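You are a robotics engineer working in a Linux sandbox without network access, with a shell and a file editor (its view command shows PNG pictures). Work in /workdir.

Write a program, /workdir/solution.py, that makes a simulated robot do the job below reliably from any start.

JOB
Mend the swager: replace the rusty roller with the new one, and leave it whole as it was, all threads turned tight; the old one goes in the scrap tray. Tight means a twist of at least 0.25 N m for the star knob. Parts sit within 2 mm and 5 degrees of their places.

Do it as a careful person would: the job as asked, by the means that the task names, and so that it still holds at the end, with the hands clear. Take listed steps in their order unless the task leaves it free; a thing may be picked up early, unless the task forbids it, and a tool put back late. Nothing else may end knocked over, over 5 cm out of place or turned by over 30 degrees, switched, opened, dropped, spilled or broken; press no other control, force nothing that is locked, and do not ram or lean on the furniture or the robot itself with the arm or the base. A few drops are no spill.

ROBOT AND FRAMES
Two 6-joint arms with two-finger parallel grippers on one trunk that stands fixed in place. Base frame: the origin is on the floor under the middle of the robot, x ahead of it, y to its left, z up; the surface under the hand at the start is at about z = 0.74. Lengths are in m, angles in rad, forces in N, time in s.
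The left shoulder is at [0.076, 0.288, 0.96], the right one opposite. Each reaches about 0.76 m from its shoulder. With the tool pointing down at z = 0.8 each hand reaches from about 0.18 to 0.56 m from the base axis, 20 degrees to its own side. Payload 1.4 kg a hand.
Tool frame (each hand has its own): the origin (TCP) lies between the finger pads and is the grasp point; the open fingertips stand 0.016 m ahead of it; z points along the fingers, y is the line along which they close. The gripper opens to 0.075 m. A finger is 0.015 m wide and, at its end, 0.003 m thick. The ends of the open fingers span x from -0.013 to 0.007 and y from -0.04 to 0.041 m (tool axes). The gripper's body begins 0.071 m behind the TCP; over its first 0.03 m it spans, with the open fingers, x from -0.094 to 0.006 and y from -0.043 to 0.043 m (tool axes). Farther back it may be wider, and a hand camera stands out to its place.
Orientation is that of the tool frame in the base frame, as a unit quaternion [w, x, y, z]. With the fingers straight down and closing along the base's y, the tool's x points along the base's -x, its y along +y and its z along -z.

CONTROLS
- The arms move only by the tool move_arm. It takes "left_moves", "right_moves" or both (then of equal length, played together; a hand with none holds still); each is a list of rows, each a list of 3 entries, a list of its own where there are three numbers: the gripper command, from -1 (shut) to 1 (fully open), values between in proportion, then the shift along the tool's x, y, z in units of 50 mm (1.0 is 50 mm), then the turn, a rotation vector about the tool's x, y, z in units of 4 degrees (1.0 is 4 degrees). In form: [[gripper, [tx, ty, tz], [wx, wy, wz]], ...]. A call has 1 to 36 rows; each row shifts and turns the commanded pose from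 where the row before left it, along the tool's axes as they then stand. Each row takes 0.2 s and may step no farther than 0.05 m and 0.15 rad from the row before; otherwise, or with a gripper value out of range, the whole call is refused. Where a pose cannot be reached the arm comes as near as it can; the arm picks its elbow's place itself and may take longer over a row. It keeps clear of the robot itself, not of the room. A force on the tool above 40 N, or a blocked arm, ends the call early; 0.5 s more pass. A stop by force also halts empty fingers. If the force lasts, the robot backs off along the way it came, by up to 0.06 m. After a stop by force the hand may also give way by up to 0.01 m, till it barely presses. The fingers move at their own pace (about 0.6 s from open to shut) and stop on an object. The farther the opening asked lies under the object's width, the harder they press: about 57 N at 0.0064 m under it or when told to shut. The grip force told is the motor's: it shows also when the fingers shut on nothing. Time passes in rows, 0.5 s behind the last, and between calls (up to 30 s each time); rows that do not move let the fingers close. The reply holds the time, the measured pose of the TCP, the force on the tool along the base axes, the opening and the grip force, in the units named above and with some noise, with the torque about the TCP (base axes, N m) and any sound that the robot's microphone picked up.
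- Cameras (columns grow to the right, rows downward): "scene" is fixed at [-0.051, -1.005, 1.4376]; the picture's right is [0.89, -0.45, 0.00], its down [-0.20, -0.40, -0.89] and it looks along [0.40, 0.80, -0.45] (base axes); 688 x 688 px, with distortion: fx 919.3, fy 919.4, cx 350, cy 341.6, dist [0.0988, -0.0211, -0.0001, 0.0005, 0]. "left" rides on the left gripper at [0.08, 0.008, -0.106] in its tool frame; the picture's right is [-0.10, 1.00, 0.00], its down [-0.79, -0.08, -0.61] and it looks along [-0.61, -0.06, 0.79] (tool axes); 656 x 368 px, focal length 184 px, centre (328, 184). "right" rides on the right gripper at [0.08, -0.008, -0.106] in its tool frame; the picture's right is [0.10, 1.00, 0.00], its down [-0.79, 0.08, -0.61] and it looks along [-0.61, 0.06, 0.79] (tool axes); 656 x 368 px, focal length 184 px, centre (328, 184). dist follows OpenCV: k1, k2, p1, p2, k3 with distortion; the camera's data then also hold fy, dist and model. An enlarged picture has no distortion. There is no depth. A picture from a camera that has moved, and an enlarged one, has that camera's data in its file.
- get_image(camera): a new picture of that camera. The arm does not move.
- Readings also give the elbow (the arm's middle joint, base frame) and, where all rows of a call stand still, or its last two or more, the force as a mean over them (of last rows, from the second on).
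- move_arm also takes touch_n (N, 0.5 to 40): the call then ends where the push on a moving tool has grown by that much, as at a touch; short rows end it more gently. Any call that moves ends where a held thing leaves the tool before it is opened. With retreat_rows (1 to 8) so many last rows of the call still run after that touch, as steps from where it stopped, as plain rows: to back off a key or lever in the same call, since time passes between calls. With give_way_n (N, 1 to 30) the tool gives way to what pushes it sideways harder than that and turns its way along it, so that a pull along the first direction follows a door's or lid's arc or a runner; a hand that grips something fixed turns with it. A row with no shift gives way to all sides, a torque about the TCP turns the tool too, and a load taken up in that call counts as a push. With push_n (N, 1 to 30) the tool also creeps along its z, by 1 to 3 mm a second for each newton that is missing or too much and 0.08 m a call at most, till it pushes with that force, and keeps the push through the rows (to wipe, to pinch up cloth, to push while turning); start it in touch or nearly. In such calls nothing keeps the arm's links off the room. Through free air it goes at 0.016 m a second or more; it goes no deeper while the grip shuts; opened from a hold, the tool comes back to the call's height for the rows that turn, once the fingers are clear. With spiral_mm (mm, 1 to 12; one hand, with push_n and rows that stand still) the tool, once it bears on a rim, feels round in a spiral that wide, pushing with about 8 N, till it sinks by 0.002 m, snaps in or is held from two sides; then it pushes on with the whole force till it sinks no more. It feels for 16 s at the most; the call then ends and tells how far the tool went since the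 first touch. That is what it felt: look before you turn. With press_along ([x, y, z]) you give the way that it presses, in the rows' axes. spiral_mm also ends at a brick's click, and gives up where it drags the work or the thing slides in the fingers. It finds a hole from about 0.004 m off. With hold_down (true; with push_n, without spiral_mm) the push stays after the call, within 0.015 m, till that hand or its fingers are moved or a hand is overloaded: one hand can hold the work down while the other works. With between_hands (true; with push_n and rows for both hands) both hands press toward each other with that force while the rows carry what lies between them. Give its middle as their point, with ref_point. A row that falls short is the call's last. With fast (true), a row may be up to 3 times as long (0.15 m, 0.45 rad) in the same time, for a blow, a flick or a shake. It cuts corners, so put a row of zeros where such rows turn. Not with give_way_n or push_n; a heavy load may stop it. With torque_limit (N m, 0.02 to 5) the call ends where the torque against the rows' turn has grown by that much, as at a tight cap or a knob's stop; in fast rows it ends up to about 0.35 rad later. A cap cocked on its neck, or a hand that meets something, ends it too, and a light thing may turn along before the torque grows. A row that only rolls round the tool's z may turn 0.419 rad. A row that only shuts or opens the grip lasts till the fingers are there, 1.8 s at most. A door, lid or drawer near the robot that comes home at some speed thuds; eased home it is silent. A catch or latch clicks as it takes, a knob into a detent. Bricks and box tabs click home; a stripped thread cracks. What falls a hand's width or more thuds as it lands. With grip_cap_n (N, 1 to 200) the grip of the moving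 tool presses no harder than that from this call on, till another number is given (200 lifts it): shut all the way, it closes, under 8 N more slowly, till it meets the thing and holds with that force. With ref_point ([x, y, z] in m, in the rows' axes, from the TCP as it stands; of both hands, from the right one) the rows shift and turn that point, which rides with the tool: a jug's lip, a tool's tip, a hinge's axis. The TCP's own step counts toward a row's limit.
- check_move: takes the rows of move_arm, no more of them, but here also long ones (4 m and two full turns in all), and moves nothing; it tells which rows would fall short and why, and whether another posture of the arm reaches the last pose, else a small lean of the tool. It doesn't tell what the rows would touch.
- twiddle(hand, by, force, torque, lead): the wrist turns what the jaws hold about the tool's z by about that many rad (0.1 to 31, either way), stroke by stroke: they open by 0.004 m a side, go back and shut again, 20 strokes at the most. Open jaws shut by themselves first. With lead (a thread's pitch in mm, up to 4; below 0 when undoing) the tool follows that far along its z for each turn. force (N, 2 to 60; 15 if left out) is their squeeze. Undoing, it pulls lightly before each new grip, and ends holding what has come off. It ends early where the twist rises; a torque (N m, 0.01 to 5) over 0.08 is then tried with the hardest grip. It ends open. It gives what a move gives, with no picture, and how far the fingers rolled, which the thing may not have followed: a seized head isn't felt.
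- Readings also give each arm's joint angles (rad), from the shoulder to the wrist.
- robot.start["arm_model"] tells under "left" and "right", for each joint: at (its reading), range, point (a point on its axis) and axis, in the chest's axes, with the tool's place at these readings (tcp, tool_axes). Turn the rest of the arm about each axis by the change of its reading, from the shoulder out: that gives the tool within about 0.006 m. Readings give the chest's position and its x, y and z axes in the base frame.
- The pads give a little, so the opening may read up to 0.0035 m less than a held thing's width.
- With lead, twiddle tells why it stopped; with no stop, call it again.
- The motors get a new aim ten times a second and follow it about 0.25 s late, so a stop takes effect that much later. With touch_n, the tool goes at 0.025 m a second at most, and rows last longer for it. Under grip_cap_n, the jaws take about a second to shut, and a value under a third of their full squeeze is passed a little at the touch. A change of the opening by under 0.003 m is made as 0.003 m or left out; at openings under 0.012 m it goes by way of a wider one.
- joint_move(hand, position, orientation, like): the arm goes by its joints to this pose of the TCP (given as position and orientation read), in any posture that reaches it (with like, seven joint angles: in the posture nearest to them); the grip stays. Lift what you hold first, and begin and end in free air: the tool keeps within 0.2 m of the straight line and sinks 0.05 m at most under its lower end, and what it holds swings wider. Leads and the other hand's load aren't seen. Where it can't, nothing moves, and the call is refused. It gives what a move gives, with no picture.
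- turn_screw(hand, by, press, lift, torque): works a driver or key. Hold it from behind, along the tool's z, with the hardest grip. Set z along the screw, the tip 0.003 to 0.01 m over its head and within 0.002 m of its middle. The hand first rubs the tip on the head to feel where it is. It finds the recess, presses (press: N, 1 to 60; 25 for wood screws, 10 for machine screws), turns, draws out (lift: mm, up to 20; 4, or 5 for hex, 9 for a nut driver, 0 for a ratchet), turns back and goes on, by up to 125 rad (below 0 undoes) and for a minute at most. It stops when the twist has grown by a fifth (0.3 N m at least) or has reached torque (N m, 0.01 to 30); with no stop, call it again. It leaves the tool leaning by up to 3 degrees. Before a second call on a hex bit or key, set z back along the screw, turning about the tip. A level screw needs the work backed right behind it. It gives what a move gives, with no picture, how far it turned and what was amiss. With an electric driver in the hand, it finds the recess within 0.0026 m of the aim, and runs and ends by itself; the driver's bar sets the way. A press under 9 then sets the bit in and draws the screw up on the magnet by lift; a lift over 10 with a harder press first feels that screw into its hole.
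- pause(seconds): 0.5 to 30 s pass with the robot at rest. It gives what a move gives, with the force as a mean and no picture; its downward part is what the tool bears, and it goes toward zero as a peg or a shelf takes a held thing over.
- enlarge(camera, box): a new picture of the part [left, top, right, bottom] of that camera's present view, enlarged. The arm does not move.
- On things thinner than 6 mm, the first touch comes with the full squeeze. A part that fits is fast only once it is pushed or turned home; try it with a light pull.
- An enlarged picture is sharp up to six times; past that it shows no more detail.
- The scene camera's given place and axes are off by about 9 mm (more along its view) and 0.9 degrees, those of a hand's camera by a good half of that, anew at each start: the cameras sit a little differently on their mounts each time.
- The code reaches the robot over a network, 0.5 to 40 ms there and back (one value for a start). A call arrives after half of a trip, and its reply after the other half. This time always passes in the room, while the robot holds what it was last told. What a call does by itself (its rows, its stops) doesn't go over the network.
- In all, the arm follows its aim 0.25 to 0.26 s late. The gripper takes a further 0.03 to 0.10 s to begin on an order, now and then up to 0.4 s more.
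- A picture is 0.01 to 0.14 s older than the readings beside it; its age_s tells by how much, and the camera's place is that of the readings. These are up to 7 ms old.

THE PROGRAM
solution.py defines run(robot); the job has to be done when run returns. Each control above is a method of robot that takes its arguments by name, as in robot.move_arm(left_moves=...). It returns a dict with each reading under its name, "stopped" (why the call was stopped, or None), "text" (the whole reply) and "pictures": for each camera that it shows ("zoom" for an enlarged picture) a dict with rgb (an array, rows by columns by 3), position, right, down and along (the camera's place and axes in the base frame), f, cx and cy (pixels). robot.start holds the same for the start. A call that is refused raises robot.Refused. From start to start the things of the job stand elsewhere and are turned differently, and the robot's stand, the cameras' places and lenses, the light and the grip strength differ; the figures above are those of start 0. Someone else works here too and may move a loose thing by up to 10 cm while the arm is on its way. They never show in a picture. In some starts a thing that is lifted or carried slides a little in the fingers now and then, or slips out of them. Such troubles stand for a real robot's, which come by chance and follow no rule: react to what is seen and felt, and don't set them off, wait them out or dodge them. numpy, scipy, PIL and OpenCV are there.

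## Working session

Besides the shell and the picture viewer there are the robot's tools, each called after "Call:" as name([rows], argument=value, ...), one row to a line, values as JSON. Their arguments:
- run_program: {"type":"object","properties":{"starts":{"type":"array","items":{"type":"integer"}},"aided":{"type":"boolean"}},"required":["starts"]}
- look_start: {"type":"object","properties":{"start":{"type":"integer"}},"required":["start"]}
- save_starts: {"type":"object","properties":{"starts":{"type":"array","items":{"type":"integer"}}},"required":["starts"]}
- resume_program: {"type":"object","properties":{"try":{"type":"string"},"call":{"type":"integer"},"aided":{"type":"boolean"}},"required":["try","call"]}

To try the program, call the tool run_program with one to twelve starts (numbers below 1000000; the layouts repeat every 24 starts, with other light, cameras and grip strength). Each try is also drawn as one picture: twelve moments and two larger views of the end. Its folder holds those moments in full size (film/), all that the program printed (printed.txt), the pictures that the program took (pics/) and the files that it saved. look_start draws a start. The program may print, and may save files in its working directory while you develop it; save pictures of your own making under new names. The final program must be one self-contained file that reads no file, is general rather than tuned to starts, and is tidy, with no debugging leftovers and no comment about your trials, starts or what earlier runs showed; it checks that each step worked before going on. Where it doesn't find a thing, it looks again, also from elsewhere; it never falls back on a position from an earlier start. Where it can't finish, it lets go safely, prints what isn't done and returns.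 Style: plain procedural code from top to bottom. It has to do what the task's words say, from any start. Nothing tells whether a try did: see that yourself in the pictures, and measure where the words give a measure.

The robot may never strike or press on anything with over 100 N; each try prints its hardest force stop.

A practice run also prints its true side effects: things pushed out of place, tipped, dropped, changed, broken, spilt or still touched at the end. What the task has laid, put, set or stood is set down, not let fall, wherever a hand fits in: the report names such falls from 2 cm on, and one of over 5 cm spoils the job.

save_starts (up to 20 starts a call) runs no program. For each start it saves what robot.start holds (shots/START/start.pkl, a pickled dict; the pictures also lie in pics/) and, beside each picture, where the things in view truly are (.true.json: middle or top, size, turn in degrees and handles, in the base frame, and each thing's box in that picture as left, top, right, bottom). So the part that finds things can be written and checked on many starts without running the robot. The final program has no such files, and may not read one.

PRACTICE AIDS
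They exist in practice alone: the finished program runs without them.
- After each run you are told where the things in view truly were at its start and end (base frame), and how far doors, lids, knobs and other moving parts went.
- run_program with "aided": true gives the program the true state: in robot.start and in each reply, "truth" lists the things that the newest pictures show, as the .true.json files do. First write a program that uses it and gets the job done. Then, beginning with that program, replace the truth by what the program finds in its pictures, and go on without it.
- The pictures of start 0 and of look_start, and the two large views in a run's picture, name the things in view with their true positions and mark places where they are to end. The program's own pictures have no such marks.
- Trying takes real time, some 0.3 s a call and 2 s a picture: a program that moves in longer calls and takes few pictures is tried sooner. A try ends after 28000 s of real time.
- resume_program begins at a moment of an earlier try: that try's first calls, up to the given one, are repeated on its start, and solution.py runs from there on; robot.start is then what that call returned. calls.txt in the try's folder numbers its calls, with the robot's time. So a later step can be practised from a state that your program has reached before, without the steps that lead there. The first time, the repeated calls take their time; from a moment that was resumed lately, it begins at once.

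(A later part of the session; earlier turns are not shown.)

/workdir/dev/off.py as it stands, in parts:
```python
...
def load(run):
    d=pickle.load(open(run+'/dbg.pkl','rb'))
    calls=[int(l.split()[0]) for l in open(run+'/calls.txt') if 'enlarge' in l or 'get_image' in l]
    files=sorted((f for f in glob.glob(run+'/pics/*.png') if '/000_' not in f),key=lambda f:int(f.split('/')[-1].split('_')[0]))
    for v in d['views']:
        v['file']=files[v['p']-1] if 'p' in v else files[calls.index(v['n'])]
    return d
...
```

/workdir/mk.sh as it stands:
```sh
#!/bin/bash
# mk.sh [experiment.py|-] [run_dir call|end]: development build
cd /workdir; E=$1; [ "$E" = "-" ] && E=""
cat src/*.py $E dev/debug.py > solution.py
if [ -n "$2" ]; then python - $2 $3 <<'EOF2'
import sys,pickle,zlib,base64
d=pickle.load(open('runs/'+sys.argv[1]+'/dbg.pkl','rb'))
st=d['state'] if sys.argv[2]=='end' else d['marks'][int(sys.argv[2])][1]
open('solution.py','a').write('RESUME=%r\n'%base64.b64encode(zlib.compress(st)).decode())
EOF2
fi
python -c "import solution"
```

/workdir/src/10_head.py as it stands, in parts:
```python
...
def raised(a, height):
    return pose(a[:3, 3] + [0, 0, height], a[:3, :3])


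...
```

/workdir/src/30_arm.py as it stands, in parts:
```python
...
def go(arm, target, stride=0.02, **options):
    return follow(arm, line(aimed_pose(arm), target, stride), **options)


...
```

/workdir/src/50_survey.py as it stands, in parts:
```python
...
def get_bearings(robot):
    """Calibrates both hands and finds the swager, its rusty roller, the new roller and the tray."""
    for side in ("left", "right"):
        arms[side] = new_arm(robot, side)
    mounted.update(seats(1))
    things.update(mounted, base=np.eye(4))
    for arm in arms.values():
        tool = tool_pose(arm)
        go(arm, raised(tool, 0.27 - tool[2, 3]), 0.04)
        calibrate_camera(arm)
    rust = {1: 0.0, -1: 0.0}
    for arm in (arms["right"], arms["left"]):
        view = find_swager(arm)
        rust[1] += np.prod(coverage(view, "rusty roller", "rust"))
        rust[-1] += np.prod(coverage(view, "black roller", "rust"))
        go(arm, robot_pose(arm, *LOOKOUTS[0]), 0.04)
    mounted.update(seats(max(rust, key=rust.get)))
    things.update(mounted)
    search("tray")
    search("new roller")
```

```bash
cd /workdir && cat src/60_parts.py
```

```text
# ---------------------------------------------------------------- handling the parts

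PITCH = 0.0015
THREAD_START = 0.117


def sight(arm):
    if not sight_swager(arm, photograph(arm, swager_corners())):
        raise Trouble("the swager is not to be made out")


def held_pose(arm):
    return tool_pose(arm) @ arm["grasp"]


def look_at_held(arm):
    """Measures how the part lies in the fingers."""
    name = arm["held"]
    view = photograph(arm, corners_of(name, held_pose(arm)), 14)
    for slide, turning in ((1.5, 2.0), (6.0, 12.0)):
        expect(view, arm)
        leeway = np.r_[np.array([slide, 0.3, slide]) / 1000, np.radians([0.7, turning, 0.7 * (PARTS[name]["period"] > 0)])]
        if measure(view, name, leeway + 1e-6) > 0.6:
            arm["grasp"] = arm["mount"] @ view["poses"][name]
            return True
    return False


def approach(name, goal):
    """Brings an open hand round a part, after a last look at it; returns the arm."""
    for _ in range(4):
        planned = things[name]
        _, arm, tool = plan(name, planned, goal)
        if arm is None:
            raise Trouble("no hand can take the " + name)
        give_room(arm)
        arm["opening"] = opening_for(name)
        above = corners_of(name, planned)[:, 2].max() + 0.022 - hand_angles(tool)[0][2]
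        travel(arm, raised(tool, above))
        if name in mounted:
            sight(arm)
        if (name == "knob" or name not in mounted) and not look_at(arm, name, planned):
            raise Astray("the %s is not where it was" % name)
        if np.linalg.norm(things[name][:2, 3] - planned[:2, 3]) < 0.012:
            _, yaw, tilt = hand_angles(tool)
            period = PARTS[name]["period"]
            yaw += wrapped(heading(things[name][:, 0]) - yaw, period) if period else 0
            things[name] = yawed(things[name][:3, 3], yaw)
            tool = things[name] @ inverse(grasp_at(name, tilt))
            arm["aim"] = arm["joints"]
            go(arm, raised(tool, above - 0.015))
            arm["aim"] = arm["joints"]
            go(arm, raised(tool, 0.002), 0.01)
            settle(arm, tool, 0.0012, 3)
            return arm
    raise Trouble("the %s does not stay in one place" % name)


def grip(arm, name):
    """Shuts the fingers and checks that they hold the part."""
    set_fingers(arm, 0)
    if not -0.004 < arm["width"] - PARTS[name]["width"] < 0.002:
        set_fingers(arm, opening_for(name))
        go(arm, raised(aimed_pose(arm), 0.04))
        raise Astray("the fingers missed the " + name)


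def take_hold(arm, name, place):
    arm["held"], arm["grasp"] = name, inverse(tool_pose(arm)) @ place
    arm["grasp"][1, 3] = 0
    del things[name]
    mounted.pop(name, None)


def let_go(arm, place):
    """Eases off, opens the fingers and lifts the hand clear of the part at this place."""
    name, arm["held"] = arm["held"], None
    things[name] = place
    go(arm, raised(tool_pose(arm), -0.001))
    set_fingers(arm, opening_for(name))
    top = max(corners_of(name, place)[:, 2].max(), PARTS[name]["entry"] - 0.03 if on_post(place) else 0)
    go(arm, raised(aimed_pose(arm), top + 0.022 - hand_angles(aimed_pose(arm))[0][2]), 0.012)


def swing(arm, end, lift, step=0.14, **options):
    """Turns the hand about the stud to the heading end, pulling or pushing lightly by lift."""
    start = raised(aimed_pose(arm), lift)
    angle = wrapped(end - hand_angles(start)[1])
    path = [yawed([0, 0, PITCH * a / (2 * np.pi)], a) @ start
            for a in np.linspace(0, angle, int(abs(angle) / step) + 2)]
    return follow(arm, path, **options)


def regrip_knob(arm, end, height, tilt):
    """Opens the fingers, swings them round the knob to the heading end and shuts them again."""
    go(arm, tool_pose(arm))
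    set_fingers(arm, opening_for("knob") + 0.006)
    arm["aim"] = arm["joints"]
    tip = PARTS["knob"]["grip"] + [0, 0, height]
    follow(arm, [hand_pose(tip, yaw, tilt) for yaw in np.linspace(wrapped(hand_angles(tool_pose(arm))[1]), end, 17)[1:]])
    grip(arm, "knob")


def unscrew_knob(arm):
    """Turns the gripped knob stroke by stroke under a light pull until it comes off."""
    end = bearing(arm, np.zeros(3)) + STROKE / 2
    tilt = hand_angles(tool_pose(arm))[2]
    for _ in range(40):
        before, turned = tool_pose(arm), end - heading(things["knob"][:, 0])
        swing(arm, end, 0.013)
        height = things["knob"][2, 3] + PITCH * turned / (2 * np.pi)
        things["knob"] = yawed([0, 0, height], end)
        if tool_pose(arm)[2, 3] - before[2, 3] > 0.006:
            return raised(things["knob"], tool_pose(arm)[2, 3] - before[2, 3])
        things["knob"] = yawed([0, 0, height], end - STROKE)
        regrip_knob(arm, end - STROKE, height, tilt)
    raise Trouble("the knob does not come off")


def pick(name, goal):
    """Takes a part off its post or off the bench; returns the arm that holds it."""
    arm = approach(name, goal)
    grip(arm, name)
    place = unscrew_knob(arm) if name == "knob" and name in mounted else things[name]
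    take_hold(arm, name, place)
    go(arm, raised(aimed_pose(arm), clear_height(name, place) + 0.004), 0.008)
    if on_post(place) and held_pose(arm)[2, 3] < PARTS[name]["entry"] + 0.003:
        go(arm, raised(aimed_pose(arm), 0.015), 0.005)
        if held_pose(arm)[2, 3] < PARTS[name]["entry"] + 0.003:
            raise Trouble("the %s sticks on its post" % name)
    look_at_held(arm)
    return arm


def set_down(arm, place):
    """Lowers the held part from above until it stands at a place."""
    tool = place @ inverse(arm["grasp"])
    arm["aim"] = arm["joints"]
    go(arm, raised(tool, 0.006), 0.01)
    for depth in (0.006, 0.012, 0.018):
        go(arm, raised(tool, -depth), 0.005)
        if tool_pose(arm)[2, 3] - aimed_pose(arm)[2, 3] > 0.004:
            break
    stands = held_pose(arm)
    let_go(arm, yawed([*stands[:2, 3], place[2, 3]], heading(stands[:, 0])))


def park(arm, goal):
    name = arm["held"]
    place = parking_pose(arm, name, arm["grasp"], goal) @ arm["grasp"]
    travel(arm, raised(place, 0.03) @ inverse(arm["grasp"]))
    set_down(arm, place)
    if not look_at(arm, name, things[name], 0.006):
        raise Astray("the %s does not stand where it was put" % name)


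def aim_at(arm, goal):
    """The goal of the held part, turned to the heading that suits the arm best."""
    name = arm["held"]
    tool = best_pose(arm, name, arm["grasp"], goal, maps_for(name, "tray"))[1]
    if tool is None:
        raise Trouble("the %s cannot be brought to its place" % name)
    return tool @ arm["grasp"]


def scrap(arm):
    place = aim_at(arm, raised(things["tray"], 0.004))
    travel(arm, raised(place, 0.05) @ inverse(arm["grasp"]))
    set_down(arm, place)


def line_up(arm, seat):
    """Holds the part just above its post, measured against the swager."""
    over = raised(seat, PARTS[arm["held"]]["entry"] - seat[2, 3])
    travel(arm, raised(over, 0.014) @ inverse(arm["grasp"]))
    for _ in range(3):
        look_at_held(arm)
        sight(arm)
        miss = np.linalg.norm(held_pose(arm)[:2, 3] - seat[:2, 3])
        settle(arm, raised(over, 0.006) @ inverse(arm["grasp"]), 0.0006, 5)
        if miss < 0.003:
            break


def slide_down(arm, seat):
    """Lowers the held part onto its post in short steps; tells whether it reached the seat."""
    for _ in range(12):
        height = (aimed_pose(arm) @ arm["grasp"])[2, 3]
        go(arm, raised(aimed_pose(arm), max(-0.014, seat[2, 3] - 0.008 - height)), 0.004)
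        if held_pose(arm)[2, 3] < seat[2, 3] + 0.0025:
            return True
        if tool_pose(arm)[2, 3] - aimed_pose(arm)[2, 3] > 0.008:
            break
    return False


def feel_for_hole(arm):
    down = tool_pose(arm)[2, :3] * -1
    send(arm, still(arm, 3), push_n=8, spiral_mm=5, press_along=down.tolist())


def mount(arm, seat):
    name = arm["held"]
    seat = aim_at(arm, seat)
    stop = raised(seat, THREAD_START - seat[2, 3]) if name == "knob" else seat
    for _ in range(4):
        line_up(arm, seat)
        if slide_down(arm, stop):
            break
        feel_for_hole(arm)
        if slide_down(arm, stop):
            break
        go(arm, raised(tool_pose(arm), PARTS[name]["entry"] + 0.012 - held_pose(arm)[2, 3]), 0.008)
    else:
        raise Trouble("the %s does not go onto its post" % name)
    if name == "knob":
        screw_on_knob(arm)
    let_go(arm, seat)
    mounted[name] = seat
    sight(arm)


def screw_on_knob(arm):
    """Turns the knob down its thread until it is tight."""
    start = bearing(arm, np.zeros(3)) + STROKE / 2
    tilt, height = hand_angles(tool_pose(arm))[2], THREAD_START
    swing(arm, start, 0)
    arm["held"] = None
    for count in range(30):
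        stopped = swing(arm, start - STROKE, -0.006 * (count > 0), torque_limit=0.35)
        st(arm, 'stroke %d' % count)
        if stopped:
            break
        height = max(height - PITCH / 3, 0.1078)
        regrip_knob(arm, start, height, tilt)
        mark('stroke %d' % count)
    arm["held"] = "knob"
```

```bash
cd /workdir && python - <<'E'
import pickle,json,glob
for k in range(24):
    s=pickle.load(open(f'shots/{k}/start.pkl','rb'))
    t=json.load(open(glob.glob(f'shots/{k}/*scene*.true.json')[0] if glob.glob(f'shots/{k}/*scene*.true.json') else glob.glob(f'shots/{k}/**/*scene*.true.json',recursive=True)[0]))
    t=t if isinstance(t,list) else t.get('things',t)
    d={x['name']:x for x in t if 'centre' in x}
    f=lambda n: [round(v,2) for v in d[n]['centre'][:2]] if n in d else None
    print(k,[round(v,2) for v in s['left_position']],[round(v,2) for v in s['left_orientation']],[round(v,2) for v in s['right_position']],[round(v,2) for v in s['right_orientation']],'knob',f('star knob'),'new',f('new roller'),'tray',f('scrap tray'))
E
cat dev/off.py dev/t_plan.py dev/t_reach.py
```

```text
0 [0.25, 0.11, 1.03] [-0.0, 0.0, 1.0, -0.0] [0.26, -0.1, 1.03] [0.0, -0.0, 1.0, -0.0] knob [0.48, 0.0] new [0.53, 0.27] tray [0.41, -0.27]
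1 [0.3, 0.15, 1.03] [0.0, 0.0, 1.0, -0.01] [0.4, -0.3, 0.88] [0.0, -0.0, 1.0, -0.0] knob [0.43, 0.05] new [0.41, 0.26] tray [0.33, -0.23]
2 [0.31, 0.25, 1.03] [0.0, -0.0, 1.0, -0.0] [0.4, -0.3, 0.88] [-0.0, -0.0, 1.0, -0.0] knob [0.48, 0.1] new [0.6, 0.28] tray [0.49, -0.19]
3 [0.26, 0.46, 1.03] [-0.0, 0.0, 1.0, 0.01] [0.4, -0.3, 0.88] [0.0, -0.0, 1.0, -0.0] knob [0.43, 0.0] new [0.55, 0.17] tray [0.47, -0.3]
4 [0.31, 0.3, 1.03] [0.0, 0.0, 1.0, 0.0] [0.24, -0.12, 1.03] [-0.0, -0.0, 1.0, 0.01] knob [0.43, -0.05] new [0.35, 0.2] tray None
5 [0.26, 0.47, 1.03] [-0.0, -0.0, 1.0, 0.01] [0.25, -0.11, 1.03] [0.0, 0.0, 1.0, 0.0] knob [0.48, 0.0] new [0.55, 0.17] tray [0.37, -0.27]
6 [0.25, 0.1, 1.03] [0.0, 0.0, 1.0, -0.01] [0.25, -0.1, 1.03] [0.0, -0.0, 1.0, -0.0] knob [0.48, 0.0] new [0.32, 0.05] tray [0.47, -0.27]
7 [0.29, 0.17, 1.03] [0.01, -0.0, 1.0, -0.0] [0.4, -0.3, 0.88] [0.0, -0.0, 1.0, -0.0] knob [0.48, 0.1] new [0.31, 0.23] tray [0.42, -0.17]
8 [0.31, 0.3, 1.03] [0.0, 0.0, 1.0, 0.0] [0.32, -0.29, 1.03] [-0.01, 0.0, 1.0, -0.0] knob [0.43, -0.1] new [0.54, -0.06] tray [0.42, -0.37]
9 [0.25, 0.11, 1.03] [-0.0, 0.0, 1.0, -0.01] [0.26, -0.1, 1.03] [0.01, 0.0, 1.0, 0.01] knob [0.43, 0.0] new [0.52, 0.06] tray [0.46, -0.26]
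10 [0.3, 0.16, 1.03] [0.0, -0.0, 1.0, -0.01] [0.39, -0.3, 0.88] [-0.01, 0.0, 1.0, -0.0] knob [0.43, 0.0] new [0.33, 0.25] tray [0.38, -0.3]
11 [0.26, 0.09, 1.03] [0.0, 0.0, 1.0, 0.0] [0.25, -0.11, 1.03] [-0.0, -0.0, 1.0, 0.0] knob [0.43, 0.0] new [0.55, -0.05] tray [0.47, -0.31]
12 [0.29, 0.16, 1.03] [0.0, -0.0, 1.0, -0.0] [0.4, -0.3, 0.88] [0.0, 0.0, 1.0, 0.0] knob [0.48, 0.1] new [0.59, 0.08] tray [0.4, -0.16]
13 [0.25, 0.12, 1.03] [0.0, 0.0, 1.0, 0.0] [0.25, -0.12, 1.03] [0.0, -0.0, 1.0, 0.0] knob [0.43, -0.05] new [0.36, 0.29] tray [0.31, -0.24]
14 [0.31, 0.3, 1.03] [0.0, 0.0, 1.0, 0.0] [0.31, -0.24, 1.03] [-0.0, 0.0, 1.0, 0.0] knob [0.43, -0.1] new [0.33, 0.1] tray [0.5, -0.38]
15 [0.33, 0.22, 1.03] [0.01, -0.0, 1.0, 0.0] [0.4, -0.3, 0.88] [-0.0, -0.0, 1.0, -0.0] knob [0.48, 0.05] new [0.51, 0.26] tray [0.35, -0.14]
16 [0.28, 0.18, 1.03] [0.01, 0.0, 1.0, 0.0] [0.39, -0.3, 0.88] [-0.01, -0.0, 1.0, -0.0] knob [0.48, 0.1] new [0.6, 0.22] tray [0.37, -0.2]
17 [0.31, 0.3, 1.03] [0.0, 0.0, 1.0, -0.0] [0.25, -0.11, 1.03] [0.0, -0.0, 1.0, -0.0] knob [0.48, -0.05] new [0.51, 0.16] tray [0.37, -0.25]
18 [0.31, 0.3, 1.03] [-0.0, 0.0, 1.0, 0.0] [0.28, -0.19, 1.03] [0.0, 0.0, 1.0, 0.0] knob [0.43, -0.1] new [0.45, 0.17] tray [0.34, -0.32]
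19 [0.28, 0.18, 1.03] [0.0, 0.0, 1.0, 0.0] [0.4, -0.3, 0.88] [0.0, -0.0, 1.0, -0.0] knob [0.43, 0.1] new [0.28, 0.22] tray [0.48, -0.14]
20 [0.25, 0.47, 1.03] [0.0, -0.0, 1.0, 0.01] [0.25, -0.11, 1.03] [0.0, -0.0, 1.0, -0.0] knob [0.48, 0.0] new [0.52, 0.22] tray [0.39, -0.22]
21 [0.28, 0.19, 1.03] [0.0, -0.0, 1.0, 0.0] [0.4, -0.3, 0.88] [0.0, -0.0, 1.0, -0.0] knob [0.43, 0.05] new [0.3, 0.23] tray [0.38, -0.25]
22 [0.31, 0.3, 1.03] [0.0, 0.0, 1.0, 0.0] [0.32, -0.24, 1.03] [0.0, 0.0, 1.0, 0.0] knob [0.48, -0.1] new [0.34, 0.2] tray [0.49, -0.42]
23 [0.31, 0.3, 1.03] [0.0, -0.0, 1.0, -0.0] [0.3, -0.16, 1.03] [0.01, 0.0, 1.0, 0.0] knob [0.48, 0.0] new [0.39, -0.03] tray [0.43, -0.24]
# offline helpers: exec the sources, rebuild views from saved pictures
import glob, json, pickle, sys
import numpy as np, cv2
from PIL import Image
exec(''.join(open(f).read() for f in sorted(glob.glob('/workdir/src/*.py'))))
np.set_printoptions(precision=2, suppress=True, linewidth=200)
def mmdeg(six): return np.r_[six[:3]*1000, np.degrees(six[3:])].round(2)
def overlay(view, names=None, k=2, reach=3):
    im=cv2.resize(view['rgb'],None,fx=k,fy=k,interpolation=cv2.INTER_CUBIC)
    im=np.clip(im*(115/max(np.median(im),30)),0,255).astype(np.uint8)
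    m=outline(view,set(view['poses']) if names is None else names)
    if len(m['points']):
        off,r=find_edges(view,m,reach)
        for uv,o,w in zip(m['pixels'],off,r):
            c=(0,255,0) if w>.1 and abs(o)<1.3 else ((255,0,255) if w>.1 else (0,255,255))
            cv2.circle(im,tuple(np.rint(((uv+.5)*k-.5)*8).astype(int)),7,c,-1,cv2.LINE_AA,3)
    return im
def load(run):
    d=pickle.load(open(run+'/dbg.pkl','rb'))
    calls=[int(l.split()[0]) for l in open(run+'/calls.txt') if 'enlarge' in l or 'get_image' in l]
    files=sorted((f for f in glob.glob(run+'/pics/*.png') if '/000_' not in f),key=lambda f:int(f.split('/')[-1].split('_')[0]))
    for v in d['views']:
        v['file']=files[v['p']-1] if 'p' in v else files[calls.index(v['n'])]
    return d
def pic(v, before=False):
    w=dict(v); w['rgb']=np.array(Image.open(v['file']).convert('RGB')); w['poses']=dict(v['before' if before else 'poses']); balance(w); return w
def save(ims,name='/tmp/a.png',cols=1):
    if not isinstance(ims,list): ims=[ims]
    while len(ims)%cols: ims.append(np.zeros_like(ims[0]))
    Image.fromarray(np.vstack([np.hstack(ims[i:i+cols]) for i in range(0,len(ims),cols)])).save(name)
import off,time,sys
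from off import *
from t_reach import mk
def desc(arm,tool):
    tip,yaw,tilt=hand_angles(tool); return '%s(%d,%d) dy%.1f t%.1f'%(arm['side'][0],tip[0]*1000,tip[1]*1000,wrapped(yaw-bearing(arm,tip)),tilt)
ims=[]
for k in map(int,sys.argv[1:]) if sys.argv[1:] else range(24):
    A,S,tr=mk(k); arms.clear(); arms.update(A); things.clear(); things.update(seats(1),base=np.eye(4)); t=time.time()
    things['new roller']=pose(np.array(tr['new roller']['centre'])-S-[0,0,.012])
    T=tr.get('scrap tray',dict(centre=[.47,-.35,.752],yaw=-90)); things['tray']=yawed(np.array(T['centre'])-S-[0,0,.012],np.radians(T['yaw']))
    goals=dict(seats(1)); goals['new roller']=goals['rusty roller']; goals['rusty roller']=raised(things['tray'],.004); out=[]
    def move(n,direct):
        c,arm,tool=plan(n,things[n],goals[n] if direct else None)
        if direct and c>1.2: move(n,False); c,arm,tool=plan(n,things[n],goals[n])
        yaw=hand_angles(tool)[1]; g=inverse(tool)@yawed(things[n][:3,3],yaw)
        to=best_pose(arm,n,g,goals[n],maps_for(n,'tray'))[1] if direct else parking_pose(arm,n,g,goals[n])
        out.append(f'{n[:5]} {c:.1f} {desc(arm,tool)}>{desc(arm,to)[1:]}'); things[n]=to@g
    try:
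        for n in ('knob','bar','collar','spacer','disc'): move(n,False)
        move('rusty roller',True)
        H=height_map(0); im=cv2.cvtColor(np.clip(H*1500+60*(H>0),0,255).astype(np.uint8),cv2.COLOR_GRAY2RGB)[130:590,160:360].transpose(1,0,2)[::-1,::-1].copy(); cv2.putText(im,str(k),(5,20),0,.7,(255,255,0)); ims.append(im)
        for n in ('new roller','disc','spacer','collar','bar','knob'): move(n,True)
    except Exception as e: out.append('FAIL '+repr(e))
    print(k,S[:2],'%.0fs'%(time.time()-t),' | '.join(out if sys.argv[1:] else [o for o in out if o[:3] in('rus','new','FAI') or float(o.split()[-6])>1]))
save(ims,cols=4 if len(ims)>3 else 1)
from off import *
class R: pass
def mk(k):
    r=R(); r.start=pickle.load(open(f'/workdir/shots/{k}/start.pkl','rb'))
    tr={}
    for f in glob.glob(f'/workdir/shots/{k}/*.true.json')+glob.glob(f'/workdir/shots/{k}/pics/*.true.json'):
        j=json.load(open(f))
        for t in (j if isinstance(j,list) else j.get('things',j)):
            if 'centre' in t: tr[t['name']]=t
    S=np.array(tr['black roller']['centre'])+[0,.078,-.052] if 'black roller' in tr else np.array(tr['star knob']['centre'])-[0,0,.122]
    A={h:new_arm(r,h) for h in ('left','right')}
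    for a in A.values(): a['errors'][:3]=-S
    return A,S,tr
if __name__=='__main__':
    for k in range(24):
        A,S,tr=mk(k); print(k,S[:2],'new',tr.get('new roller',{}).get('centre'),'tray',tr.get('scrap tray',{}).get('centre'),tr.get('scrap tray',{}).get('yaw'))
    print(A['left']['range'].T,A['left']['points'],A['left']['axes'])
    a=A['left']
    for S in ([.48,0],[.48,.1],[.43,.1],[.48,-.1]):
        a['errors'][:2]=-np.array(S); b=bearing(a,np.zeros(3)); print(S,b)
        for tilt in (.2,.3,.4,.5,.6):
            row=[]
            for dy in np.arange(-1.5,1.51,.5):
                q=joints_for(a,hand_pose(np.array([0,0,.125]),b+dy,tilt),a['joints'])
                row.append('   --------------   ' if q is None else '%5.2f%5.2f%5.2f%5.2f'%tuple(q[2:]))
            print(tilt,'|'.join(row))
```

```bash
cd /workdir && python - <<'E'
import re
p='src/50_survey.py'; s=open(p).read()
s=s.replace("""        go(arm, raised(tool, 0.27 - tool[2, 3]), 0.04)
""","""        go(arm, raised(tool, max(0.19 - tool[2, 3], 0)), 0.04)
""")
open(p,'w').write(s)
E
./mk.sh -
```

```text
(no output)
```

Call:
run_program(starts=[1,2,5], aided=true)

```text
start 1: the program ran to its end; ended at 322 s after 181 calls; force stops 0; side effects: none; picture: runs/015_start1/film.png
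truly, at the start (base frame, m): new roller middle [0.413, 0.264, 0.752], turned -156.0 degrees; black roller middle [0.43, -0.028, 0.792], turned -90.0 degrees; beading disc middle [0.43, 0.05, 0.801], turned -90.0 degrees; ring spacer middle [0.43, 0.05, 0.83], turned -90.0 degrees; bronze collar middle [0.43, 0.128, 0.82], turned -90.0 degrees; bronze collar middle [0.43, -0.028, 0.82], turned -90.0 degrees; bridge bar middle [0.43, 0.05, 0.843], turned -90.0 degrees; star knob middle [0.43, 0.05, 0.862], turned -90.0 degrees; rusty roller middle [0.43, 0.128, 0.792], turned -90.0 degrees; scrap tray top [0.327, -0.234, 0.744], turned -62.0 degrees; scrap tray middle [0.327, -0.234, 0.752], turned -62.0 degrees; leaflet middle [0.689, -0.078, 0.873], turned -82.0 degrees
truly, at the end (base frame, m): new roller middle [0.413, 0.264, 0.752], turned -156.0 degrees; black roller middle [0.43, -0.028, 0.792], turned -90.0 degrees; beading disc middle [0.43, 0.05, 0.801], turned -90.0 degrees; ring spacer middle [0.432, 0.384, 0.747], turned -46.0 degrees; bronze collar middle [0.458, 0.442, 0.756], turned -38.0 degrees; bronze collar middle [0.43, -0.028, 0.82], turned -90.0 degrees; bridge bar middle [0.377, 0.441, 0.745], turned 55.0 degrees; star knob middle [0.279, 0.441, 0.754], turned 66.0 degrees; rusty roller middle [0.43, 0.128, 0.792], turned -90.0 degrees; scrap tray top [0.327, -0.234, 0.744], turned -62.0 degrees; leaflet middle [0.689, -0.078, 0.873], turned -82.0 degrees; scrap tray middle [0.327, -0.234, 0.752], turned -62.0 degrees
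0.  ]
[133 254s] hold tip [-0.3 13.2 99.9] yaw -90.4 tilt 17.6 w 31.7 F [0.1 0.3 0.9] T [-0.02  0.03  0.01]
[136 257s] held True bar:1.00/181 bar est [ -3.6   3.3 142.1] tilt [-0.6 -1.6] yaw -90 true [-4.0, 3.0, 142.0, -90.0, 2] err [0.4 0.3 0.1]
[143 269s] look_at True bar:0.99/186 bar est [-57.9 401.6   7.9] tilt [0. 0.] yaw 56 true [-53.0, 391.0, 5.0, 55.0, 0] err [-4.9 10.6  2.9]
[143 269s] == take_off collar
[145 273s]    sight left innov [-1.43 -2.43  0.1  -0.18 -0.25 -0.04] left [-0.37 -0.11  0.01  0.   -0.18  0.02]
[147 275s] approached left tip [-0.1 78.7 79.7] yaw -30.1 tilt 17.3 w 39.7 F [-0.2  0.2  0.3] T [ 0.02 -0.01 -0.01]
[148 276s] hold tip [-0.4 78.7 79.1] yaw -30.0 tilt 17.1 w 23.1 F [-0.8 -0.7  0.4] T [0.   0.   0.01]
[150 279s] held True colla:0.77/101 collar est [ -1.4  78.2 133. ] tilt [-1.2 -0.1] yaw -30 true [-3.0, 79.0, 134.0, -90.0, 1] err [ 1.6 -0.8 -1. ]
[157 289s] look_at True colla:0.55/131 collar est [ 26.  400.5  17.4] tilt [0. 0.] yaw 22 true [28.0, 392.0, 16.0, -38.0, 0] err [-2.   8.5  1.4]
[157 289s] == take_off spacer
[159 293s]    sight left innov [-1.1  -0.18 -0.6   0.16 -0.3  -0.13] left [-0.42 -0.23 -0.08  0.11 -0.21 -0.06]
[162 296s] approached left tip [-0.2  0.6 86.6] yaw -30.2 tilt 17.3 w 47.3 F [-0.2  0.6 -0.7] T [ 0.    0.   -0.03]
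[163 298s] hold tip [-0.6 -0.1 85.6] yaw -30.1 tilt 17.0 w 30.9 F [ 0.3 -0.2  1.9] T [ 0.02  0.02 -0.04]
[165 300s] held True space:0.95/108 spacer est [  0.2  -0.4 135.3] tilt [-2.  0.] yaw -30 true [0.0, 0.0, 136.0, -90.0, 0] err [ 0.2 -0.4 -0.7]
[172 310s] look_at True space:0.94/143 spacer est [  0.8 340.9   7.8] tilt [0. 0.] yaw 14 true [2.0, 334.0, 7.0, -46.0, 0] err [-1.2  6.9  0.8]
[172 310s] == take_off disc
[174 314s]    sight left innov [ 0.18  0.18  0.12  0.17 -0.27  0.1 ] left [-0.29 -0.16 -0.01  0.11 -0.21  0.06]
[178 318s] approached left tip [ 0.5 -0.1 71.9] yaw -30.0 tilt 17.0 w 51.7 F [ 1.7 -0.2  1.2] T [0.01 0.06 0.05]
Traceback (most recent call last):
  File "solution.py", line 1357, in run
    try: _run(Spy(robot))
         ~~~~^^^^^^^^^^^^
  File "solution.py", line 1291, in run
    step(name)
    ~~~~^^^^^^
  File "solution.py", line 1263, in take_off
    park(pick(name, None), goal_of(name))
         ~~~~^^^^^^^^^^^^
  File "solution.py", line 1137, in pick
    grip(arm, name)
    ~~~~^^^^^^^^^^^
  File "solution.py", line 1079, in grip
    raise Astray("the fingers missed the " + name)
<run_path>.Astray: the fingers missed the disc
[181 322s] real time 328

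start 2: the program ran to its end; ended at 320 s after 184 calls; force stops 0; side effects: none; picture: runs/015_start2/film.png
truly, at the start (base frame, m): new roller middle [0.596, 0.275, 0.752], turned 59.0 degrees; black roller middle [0.48, 0.022, 0.792], turned -90.0 degrees; beading disc middle [0.48, 0.1, 0.801], turned -90.0 degrees; ring spacer middle [0.48, 0.1, 0.83], turned -90.0 degrees; bronze collar middle [0.48, 0.178, 0.82], turned -90.0 degrees; bronze collar middle [0.48, 0.022, 0.82], turned -90.0 degrees; bridge bar middle [0.48, 0.1, 0.843], turned -90.0 degrees; star knob middle [0.48, 0.1, 0.862], turned -90.0 degrees; rusty roller middle [0.48, 0.178, 0.792], turned -90.0 degrees; scrap tray top [0.489, -0.194, 0.744], turned -127.0 degrees; scrap tray middle [0.489, -0.194, 0.752], turned -127.0 degrees
truly, at the end (base frame, m): new roller middle [0.596, 0.275, 0.752], turned 59.0 degrees; black roller middle [0.48, 0.022, 0.792], turned -90.0 degrees; beading disc middle [0.48, 0.1, 0.801], turned -90.0 degrees; ring spacer middle [0.301, 0.371, 0.747], turned 3.0 degrees; bronze collar middle [0.484, 0.394, 0.756], turned -62.0 degrees; bronze collar middle [0.48, 0.022, 0.82], turned -90.0 degrees; bridge bar middle [0.44, 0.452, 0.745], turned 23.0 degrees; star knob middle [0.284, 0.449, 0.754], turned 6.0 degrees; rusty roller middle [0.48, 0.178, 0.792], turned -90.0 degrees; scrap tray top [0.489, -0.194, 0.744], turned -127.0 degrees; leaflet middle [0.766, 0.138, 0.873], turned -92.0 degrees; scrap tray middle [0.489, -0.194, 0.752], turned -127.0 degrees

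[135 254s] hold tip [ -0.9  13.7 101.1] yaw -89.6 tilt 17.0 w 31.4 F [0.5 0.6 2.2] T [-0.02  0.01  0.03]
[138 257s] held True bar:1.00/178 bar est [ -3.1  -0.5 143.6] tilt [-0.5 -1.2] yaw -90 true [-1.0, 1.0, 142.0, -90.0, 1] err [-2.1 -1.5  1.6]
[145 267s] look_at True bar:1.00/187 bar est [-39.  361.5   5.5] tilt [0. 0.] yaw 23 true [-40.0, 352.0, 5.0, 23.0, 0] err [1.  9.5 0.5]
[145 267s] == take_off collar
[147 271s]    sight left innov [-1.63 -0.3   0.22 -0.45 -0.2   0.08] left [-0.29  0.25 -0.18 -0.14 -0.14  0.02]
[152 276s] approached left tip [-0.1 77.6 76.8] yaw -14.9 tilt 17.1 w 39.4 F [-0.4  0.6 -0.8] T [ 0.01  0.02 -0.03]
[153 277s] hold tip [ 0.2 79.1 76.9] yaw -14.7 tilt 17.1 w 22.7 F [ 0.4  0.4 -0.3] T [ 0.   -0.03 -0.02]
[155 280s] held True colla:0.81/96 collar est [  0.1  79.1 138. ] tilt [-1.2  0. ] yaw -15 true [-2.0, 79.0, 139.0, -90.0, 1] err [ 2.1  0.1 -1. ]
[162 289s] look_at True colla:0.56/134 collar est [  6.9 299.7  16. ] tilt [0. 0.] yaw 13 true [4.0, 294.0, 16.0, -62.0, 0] err [ 2.9  5.7 -0. ]
[162 289s] == take_off spacer
[164 293s]    sight left innov [ 0.35  0.88 -0.59  0.3  -0.14  0.13] left [-0.19 -0.17 -0.05  0.12 -0.1   0.08]
[167 296s] approached left tip [-0.5 -0.6 86.2] yaw -30.2 tilt 17.1 w 47.7 F [0.7 0.2 0.2] T [-0.03  0.07 -0.01]
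[168 297s] hold tip [ 0.  -1.3 86.4] yaw -30.2 tilt 17.4 w 30.7 F [0.6 0.1 2.1] T [ 0.07  0.05 -0.01]
[170 299s] held True space:0.93/114 spacer est [ -2.5   0.5 133.4] tilt [-1.9  0.2] yaw -30 true [-3.0, 1.0, 133.0, -90.0, 1] err [ 0.5 -0.5  0.4]
[177 309s] look_at True space:0.94/146 spacer est [-180.2  280.8    6.4] tilt [0. 0.] yaw 63 true [-179.0, 271.0, 7.0, 3.0, 0] err [-1.2  9.8 -0.6]
[177 309s] == take_off disc
[179 314s]    sight left innov [ 0.12  0.38 -0.29  0.16 -0.07  0.09] left [-0.04 -0.05 -0.1   0.1  -0.06  0.06]
[181 316s] approached left tip [-0.3 -0.5 73.9] yaw -30.2 tilt 16.9 w 51.8 F [0.2 0.3 0.6] T [-0.01 -0.02  0.01]
Traceback (most recent call last):
  File "solution.py", line 1357, in run
    try: _run(Spy(robot))
         ~~~~^^^^^^^^^^^^
  File "solution.py", line 1291, in run
    step(name)
    ~~~~^^^^^^
  File "solution.py", line 1263, in take_off
    park(pick(name, None), goal_of(name))
         ~~~~^^^^^^^^^^^^
  File "solution.py", line 1137, in pick
    grip(arm, name)
    ~~~~^^^^^^^^^^^
  File "solution.py", line 1079, in grip
    raise Astray("the fingers missed the " + name)
<run_path>.Astray: the fingers missed the disc
[184 320s] real time 325

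start 5: the program ran to its end; ended at 265 s after 142 calls; force stops 0; side effects: swager bridge is still touched; picture: runs/015_start5/film.png
truly, at the start (base frame, m): new roller middle [0.552, 0.168, 0.752], turned -11.0 degrees; black roller middle [0.48, -0.078, 0.792], turned -90.0 degrees; beading disc middle [0.48, 0.0, 0.801], turned -90.0 degrees; ring spacer middle [0.48, 0.0, 0.83], turned -90.0 degrees; bronze collar middle [0.48, 0.078, 0.82], turned -90.0 degrees; bronze collar middle [0.48, -0.078, 0.82], turned -90.0 degrees; bridge bar middle [0.48, 0.0, 0.843], turned -90.0 degrees; star knob middle [0.48, 0.0, 0.862], turned -90.0 degrees; rusty roller middle [0.48, 0.078, 0.792], turned -90.0 degrees; scrap tray top [0.368, -0.271, 0.744], turned -102.0 degrees; scrap tray middle [0.368, -0.271, 0.752], turned -102.0 degrees
truly, at the end (base frame, m): new roller middle [0.552, 0.168, 0.752], turned -11.0 degrees; black roller middle [0.48, -0.078, 0.792], turned -90.0 degrees; beading disc middle [0.48, 0.0, 0.801], turned -90.0 degrees; ring spacer middle [0.48, 0.0, 0.83], turned -90.0 degrees; bronze collar middle [0.48, 0.078, 0.82], turned -90.0 degrees; bronze collar middle [0.48, -0.078, 0.82], turned -90.0 degrees; bridge bar middle [0.477, 0.002, 0.883], turned -90.0 degrees; star knob middle [0.283, 0.451, 0.754], turned 65.0 degrees; rusty roller middle [0.48, 0.078, 0.792], turned -90.0 degrees; scrap tray top [0.368, -0.271, 0.744], turned -102.0 degrees; leaflet middle [0.755, 0.025, 0.873], turned -101.0 degrees; scrap tray middle [0.368, -0.271, 0.752], turned -102.0 degrees
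.51   0.25  -0.14  -2.09  -0.07] left [-0.75  0.32 -0.88 -0.06 -0.22 -0.03]
[17 16s] look_at True tray:0.72/152 tray est [-105.6 -283.4    1.1] tilt [0. 0.] yaw 78 true [-112.0, -271.0, 12.0, -102.0, 0] err [  6.4 -12.4 -10.9]
[22 19s] look_at False new r:0.36/11 new roller est [ 85.7 -15.7  12. ] tilt [0. 0.] yaw 4 true [72.0, 168.0, 12.0, -11.0, 0] err [  13.7 -183.7    0. ]
[25 22s] look_at True new r:0.98/56 new roller est [ 72.3 169.4  11.2] tilt [0. 0.] yaw 0 true [72.0, 168.0, 12.0, -11.0, 0] err [ 0.3  1.4 -0.8]
[25 22s] == take_off knob
[27 26s]    sight left innov [ 3.65  5.67 -1.99  0.6  -0.37  0.03] left [ 0.15 -0.12  0.1   0.11  0.05 -0.08]
[28 26s] look_at True knob:0.78/151 knob est [ -0.2   0.  122.4] tilt [0. 0.] yaw 0 true [0.0, 0.0, 122.0, -90.0, 0] err [-0.2  0.   0.4]
[30 28s] approached left tip [ -0.5  -0.  122.4] yaw -59.7 tilt 40.3 w 57.0 F [0.5 0.3 0.5] T [ 0.07  0.   -0.01]
[122 237s] hold tip [ -2.1  -0.1 143.5] yaw 24.4 tilt 40.1 w 41.2 F [ 1.3 -2.1 -0.9] T [ 0.04  0.01 -0.04]
[124 238s] held False knob:0.38/145 knob est [  0.3   0.9 155.6] tilt [-0.2  0.3] yaw 25 true [0.0, -1.0, 154.0, -3.0, 1] err [0.3 1.9 1.6]
[131 249s] look_at True knob:0.78/175 knob est [-198.6  459.6   15.7] tilt [0. 0.] yaw 96 true [-197.0, 451.0, 14.0, 65.0, 0] err [-1.6  8.6  1.7]
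[131 249s] == take_off bar
[133 256s]    sight left innov [2.86 1.59 0.22 0.23 0.19 0.32] left [ 0.38 -0.   -0.02  0.08  0.14  0.14]
[138 261s] approached left tip [-0.9 14.2 98.9] yaw -90.0 tilt 34.4 w 48.0 F [ 0.  -0.3 -0.3] T [-0.03 -0.05  0.  ]
[139 262s] hold tip [-0.2 14.9 98.8] yaw -90.0 tilt 34.4 w 31.6 F [ 1.4 -0.4 -0.5] T [-0.02  0.04 -0.01]
[142 265s] held True bar:0.91/202 bar est [ -3.4   2.7 144. ] tilt [-1.  -1.1] yaw -90 true [-3.0, 2.0, 143.0, -90.0, 2] err [-0.4  0.7  1. ]
Traceback (most recent call last):
  File "solution.py", line 1357, in run
    try: _run(Spy(robot))
         ~~~~^^^^^^^^^^^^
  File "solution.py", line 1291, in run
    step(name)
    ~~~~^^^^^^
  File "solution.py", line 1263, in take_off
    park(pick(name, None), goal_of(name))
    ~~~~^^^^^^^^^^^^^^^^^^^^^^^^^^^^^^^^^
  File "solution.py", line 1164, in park
    place = parking_pose(arm, name, arm["grasp"], goal) @ arm["grasp"]
            ~~~~~~~~~~~~^^^^^^^^^^^^^^^^^^^^^^^^^^^^^^^
  File "solution.py", line 571, in parking_pose
    raise Trouble("there is no room on the bench for the " + name)
<run_path>.Trouble: there is no room on the bench for the bar
[142 265s] real time 280
```

```bash
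cd /workdir; for k in 1 2 5; do echo == $k; grep -v '^ *File\|^    [a-z~^]' runs/015_start$k/printed.txt | head -24 | cut -c1-210; done
```

```text
== 1
[9 8s]    sight right innov [-63.95  87.59  -2.36  -1.68  -0.16 -13.07] left [-0.9   0.79  0.76 -0.14 -0.02 -0.16]
[13 12s]    sight left innov [ 4.41  2.92 -2.39  1.65  0.85  1.49] left [ 0.1  -0.38  0.31  0.07  0.06  0.05]
[17 16s] look_at True tray:0.62/164 tray est [ -95.6 -297.4    4.2] tilt [0. 0.] yaw 118 true [-103.0, -284.0, 12.0, -62.0, 0] err [  7.4 -13.4  -7.8]
[20 17s] look_at True new r:0.97/64 new roller est [-17.  229.5  10. ] tilt [0. 0.] yaw 148 true [-17.0, 214.0, 12.0, -156.0, 0] err [-0.  15.5 -2. ]
[20 17s] == take_off knob
[22 22s]    sight left innov [ 2.46 -1.62  2.12  0.6   0.54  0.24] left [ 0.32 -0.46  0.07  0.2   0.13  0.03]
[23 22s] look_at True knob:0.70/155 knob est [ -0.4   0.6 122.2] tilt [0. 0.] yaw 0 true [0.0, 0.0, 122.0, -90.0, 0] err [-0.4  0.6  0.2]
[26 25s] approached left tip [ -0.5   0.1 119. ] yaw -60.0 tilt 17.1 w 56.9 F [ 0.5  0.  -0.1] T [ 0.   -0.05 -0.02]
[118 231s] hold tip [ -1.    0.5 142.4] yaw 25.3 tilt 17.6 w 41.2 F [-3.   2.7 -1.4] T [-0.07 -0.03  0.02]
[120 232s] held True knob:0.66/190 knob est [ -3.6  -0.2 153.3] tilt [1.1 0.5] yaw 26 true [-3.0, -4.0, 153.0, -3.0, 2] err [-0.6  3.8  0.3]
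[127 243s] look_at True knob:0.84/176 knob est [-159.   401.7   17.8] tilt [0. 0.] yaw 96 true [-151.0, 391.0, 14.0, 66.0, 0] err [-8.  10.7  3.8]
[127 243s] == take_off bar
[129 250s]    sight left innov [ 1.56 -0.56 -0.18  0.54  0.37  0.19] left [ 0.4  -0.38 -0.01  0.24  0.15  0.08]
[132 253s] approached left tip [ -0.6  14.1 100.9] yaw -90.0 tilt 17.1 w 48.1 F [-0.8 -0.9  0.7] T [0.   0.02 0.  ]
[133 254s] hold tip [-0.3 13.2 99.9] yaw -90.4 tilt 17.6 w 31.7 F [0.1 0.3 0.9] T [-0.02  0.03  0.01]
[136 257s] held True bar:1.00/181 bar est [ -3.6   3.3 142.1] tilt [-0.6 -1.6] yaw -90 true [-4.0, 3.0, 142.0, -90.0, 2] err [0.4 0.3 0.1]
[143 269s] look_at True bar:0.99/186 bar est [-57.9 401.6   7.9] tilt [0. 0.] yaw 56 true [-53.0, 391.0, 5.0, 55.0, 0] err [-4.9 10.6  2.9]
[143 269s] == take_off collar
[145 273s]    sight left innov [-1.43 -2.43  0.1  -0.18 -0.25 -0.04] left [-0.37 -0.11  0.01  0.   -0.18  0.02]
[147 275s] approached left tip [-0.1 78.7 79.7] yaw -30.1 tilt 17.3 w 39.7 F [-0.2  0.2  0.3] T [ 0.02 -0.01 -0.01]
[148 276s] hold tip [-0.4 78.7 79.1] yaw -30.0 tilt 17.1 w 23.1 F [-0.8 -0.7  0.4] T [0.   0.   0.01]
[150 279s] held True colla:0.77/101 collar est [ -1.4  78.2 133. ] tilt [-1.2 -0.1] yaw -30 true [-3.0, 79.0, 134.0, -90.0, 1] err [ 1.6 -0.8 -1. ]
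[157 289s] look_at True colla:0.55/131 collar est [ 26.  400.5  17.4] tilt [0. 0.] yaw 22 true [28.0, 392.0, 16.0, -38.0, 0] err [-2.   8.5  1.4]
[157 289s] == take_off spacer
== 2
[11 8s]    sight right innov [-13.54 -21.57   1.39   2.36  -0.81   2.36] left [ 0.04 -0.83 -1.01  0.13 -0.13  0.12]
[15 13s]    sight left innov [  6.15 -18.72  -3.55   1.77   0.7    2.61] left [-0.   -0.61  0.28  0.08  0.04  0.08]
[19 17s] look_at True tray:0.81/107 tray est [  -2.6 -292.9    5. ] tilt [0. 0.] yaw 53 true [9.0, -294.0, 12.0, -127.0, 0] err [-11.6   1.1  -7. ]
[22 18s] look_at True new r:0.96/51 new roller est [113.5 191.7   9.4] tilt [0. 0.] yaw 165 true [116.0, 175.0, 12.0, 59.0, 0] err [-2.5 16.7 -2.6]
[22 18s] == take_off knob
[24 22s]    sight left innov [3.35 5.16 3.03 0.31 0.32 0.04] left [ 0.13 -0.18  0.01  0.06  0.05  0.02]
[25 22s] look_at True knob:0.71/158 knob est [ -0.9   0.2 122.8] tilt [0. 0.] yaw -0 true [0.0, 0.0, 122.0, -90.0, 0] err [-0.9  0.2  0.8]
[28 26s] approached left tip [ -1.3   0.4 119.1] yaw -0.0 tilt 22.6 w 57.0 F [ 0.3 -1.   0.3] T [ 0.03  0.06 -0.02]
[120 231s] hold tip [ -0.5   1.3 143.2] yaw 33.3 tilt 22.4 w 41.0 F [ 1.6 -1.3  0.9] T [0.   0.05 0.05]
[122 232s] held False knob:0.43/172 knob est [ -1.8   1.1 154.1] tilt [-0.   0.3] yaw 34 true [0.0, 0.0, 152.0, -55.0, 2] err [-1.8  1.1  2.1]
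[129 243s] look_at True knob:0.89/177 knob est [-200.   360.3   15.8] tilt [0. 0.] yaw 96 true [-196.0, 349.0, 14.0, 6.0, 0] err [-4.  11.3  1.8]
[129 243s] == take_off bar
[131 250s]    sight left innov [2.83 0.99 0.67 0.02 0.31 0.16] left [ 0.6  -0.    0.    0.03  0.25  0.06]
[134 253s] approached left tip [ -0.3  13.2 101.5] yaw -89.9 tilt 17.2 w 48.0 F [0.6 0.7 0. ] T [-0.01  0.   -0.02]
[135 254s] hold tip [ -0.9  13.7 101.1] yaw -89.6 tilt 17.0 w 31.4 F [0.5 0.6 2.2] T [-0.02  0.01  0.03]
[138 257s] held True bar:1.00/178 bar est [ -3.1  -0.5 143.6] tilt [-0.5 -1.2] yaw -90 true [-1.0, 1.0, 142.0, -90.0, 1] err [-2.1 -1.5  1.6]
[145 267s] look_at True bar:1.00/187 bar est [-39.  361.5   5.5] tilt [0. 0.] yaw 23 true [-40.0, 352.0, 5.0, 23.0, 0] err [1.  9.5 0.5]
[145 267s] == take_off collar
[147 271s]    sight left innov [-1.63 -0.3   0.22 -0.45 -0.2   0.08] left [-0.29  0.25 -0.18 -0.14 -0.14  0.02]
[152 276s] approached left tip [-0.1 77.6 76.8] yaw -14.9 tilt 17.1 w 39.4 F [-0.4  0.6 -0.8] T [ 0.01  0.02 -0.03]
[153 277s] hold tip [ 0.2 79.1 76.9] yaw -14.7 tilt 17.1 w 22.7 F [ 0.4  0.4 -0.3] T [ 0.   -0.03 -0.02]
[155 280s] held True colla:0.81/96 collar est [  0.1  79.1 138. ] tilt [-1.2  0. ] yaw -15 true [-2.0, 79.0, 139.0, -90.0, 1] err [ 2.1  0.1 -1. ]
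[162 289s] look_at True colla:0.56/134 collar est [  6.9 299.7  16. ] tilt [0. 0.] yaw 13 true [4.0, 294.0, 16.0, -62.0, 0] err [ 2.9  5.7 -0. ]
[162 289s] == take_off spacer
== 5
[9 8s]    sight right innov [ 2.86 15.84 -2.49 -1.5   0.61 -2.02] left [-0.05  0.58  0.43 -0.09  0.05 -0.08]
[13 12s]    sight left innov [-16.05  15.51   0.25  -0.14  -2.09  -0.07] left [-0.75  0.32 -0.88 -0.06 -0.22 -0.03]
[17 16s] look_at True tray:0.72/152 tray est [-105.6 -283.4    1.1] tilt [0. 0.] yaw 78 true [-112.0, -271.0, 12.0, -102.0, 0] err [  6.4 -12.4 -10.9]
[22 19s] look_at False new r:0.36/11 new roller est [ 85.7 -15.7  12. ] tilt [0. 0.] yaw 4 true [72.0, 168.0, 12.0, -11.0, 0] err [  13.7 -183.7    0. ]
[25 22s] look_at True new r:0.98/56 new roller est [ 72.3 169.4  11.2] tilt [0. 0.] yaw 0 true [72.0, 168.0, 12.0, -11.0, 0] err [ 0.3  1.4 -0.8]
[25 22s] == take_off knob
[27 26s]    sight left innov [ 3.65  5.67 -1.99  0.6  -0.37  0.03] left [ 0.15 -0.12  0.1   0.11  0.05 -0.08]
[28 26s] look_at True knob:0.78/151 knob est [ -0.2   0.  122.4] tilt [0. 0.] yaw 0 true [0.0, 0.0, 122.0, -90.0, 0] err [-0.2  0.   0.4]
[30 28s] approached left tip [ -0.5  -0.  122.4] yaw -59.7 tilt 40.3 w 57.0 F [0.5 0.3 0.5] T [ 0.07  0.   -0.01]
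[122 237s] hold tip [ -2.1  -0.1 143.5] yaw 24.4 tilt 40.1 w 41.2 F [ 1.3 -2.1 -0.9] T [ 0.04  0.01 -0.04]
[124 238s] held False knob:0.38/145 knob est [  0.3   0.9 155.6] tilt [-0.2  0.3] yaw 25 true [0.0, -1.0, 154.0, -3.0, 1] err [0.3 1.9 1.6]
[131 249s] look_at True knob:0.78/175 knob est [-198.6  459.6   15.7] tilt [0. 0.] yaw 96 true [-197.0, 451.0, 14.0, 65.0, 0] err [-1.6  8.6  1.7]
[131 249s] == take_off bar
[133 256s]    sight left innov [2.86 1.59 0.22 0.23 0.19 0.32] left [ 0.38 -0.   -0.02  0.08  0.14  0.14]
[138 261s] approached left tip [-0.9 14.2 98.9] yaw -90.0 tilt 34.4 w 48.0 F [ 0.  -0.3 -0.3] T [-0.03 -0.05  0.  ]
[139 262s] hold tip [-0.2 14.9 98.8] yaw -90.0 tilt 34.4 w 31.6 F [ 1.4 -0.4 -0.5] T [-0.02  0.04 -0.01]
[142 265s] held True bar:0.91/202 bar est [ -3.4   2.7 144. ] tilt [-1.  -1.1] yaw -90 true [-3.0, 2.0, 143.0, -90.0, 2] err [-0.4  0.7  1. ]
Traceback (most recent call last):
<run_path>.Trouble: there is no room on the bench for the bar
[142 265s] real time 280
```

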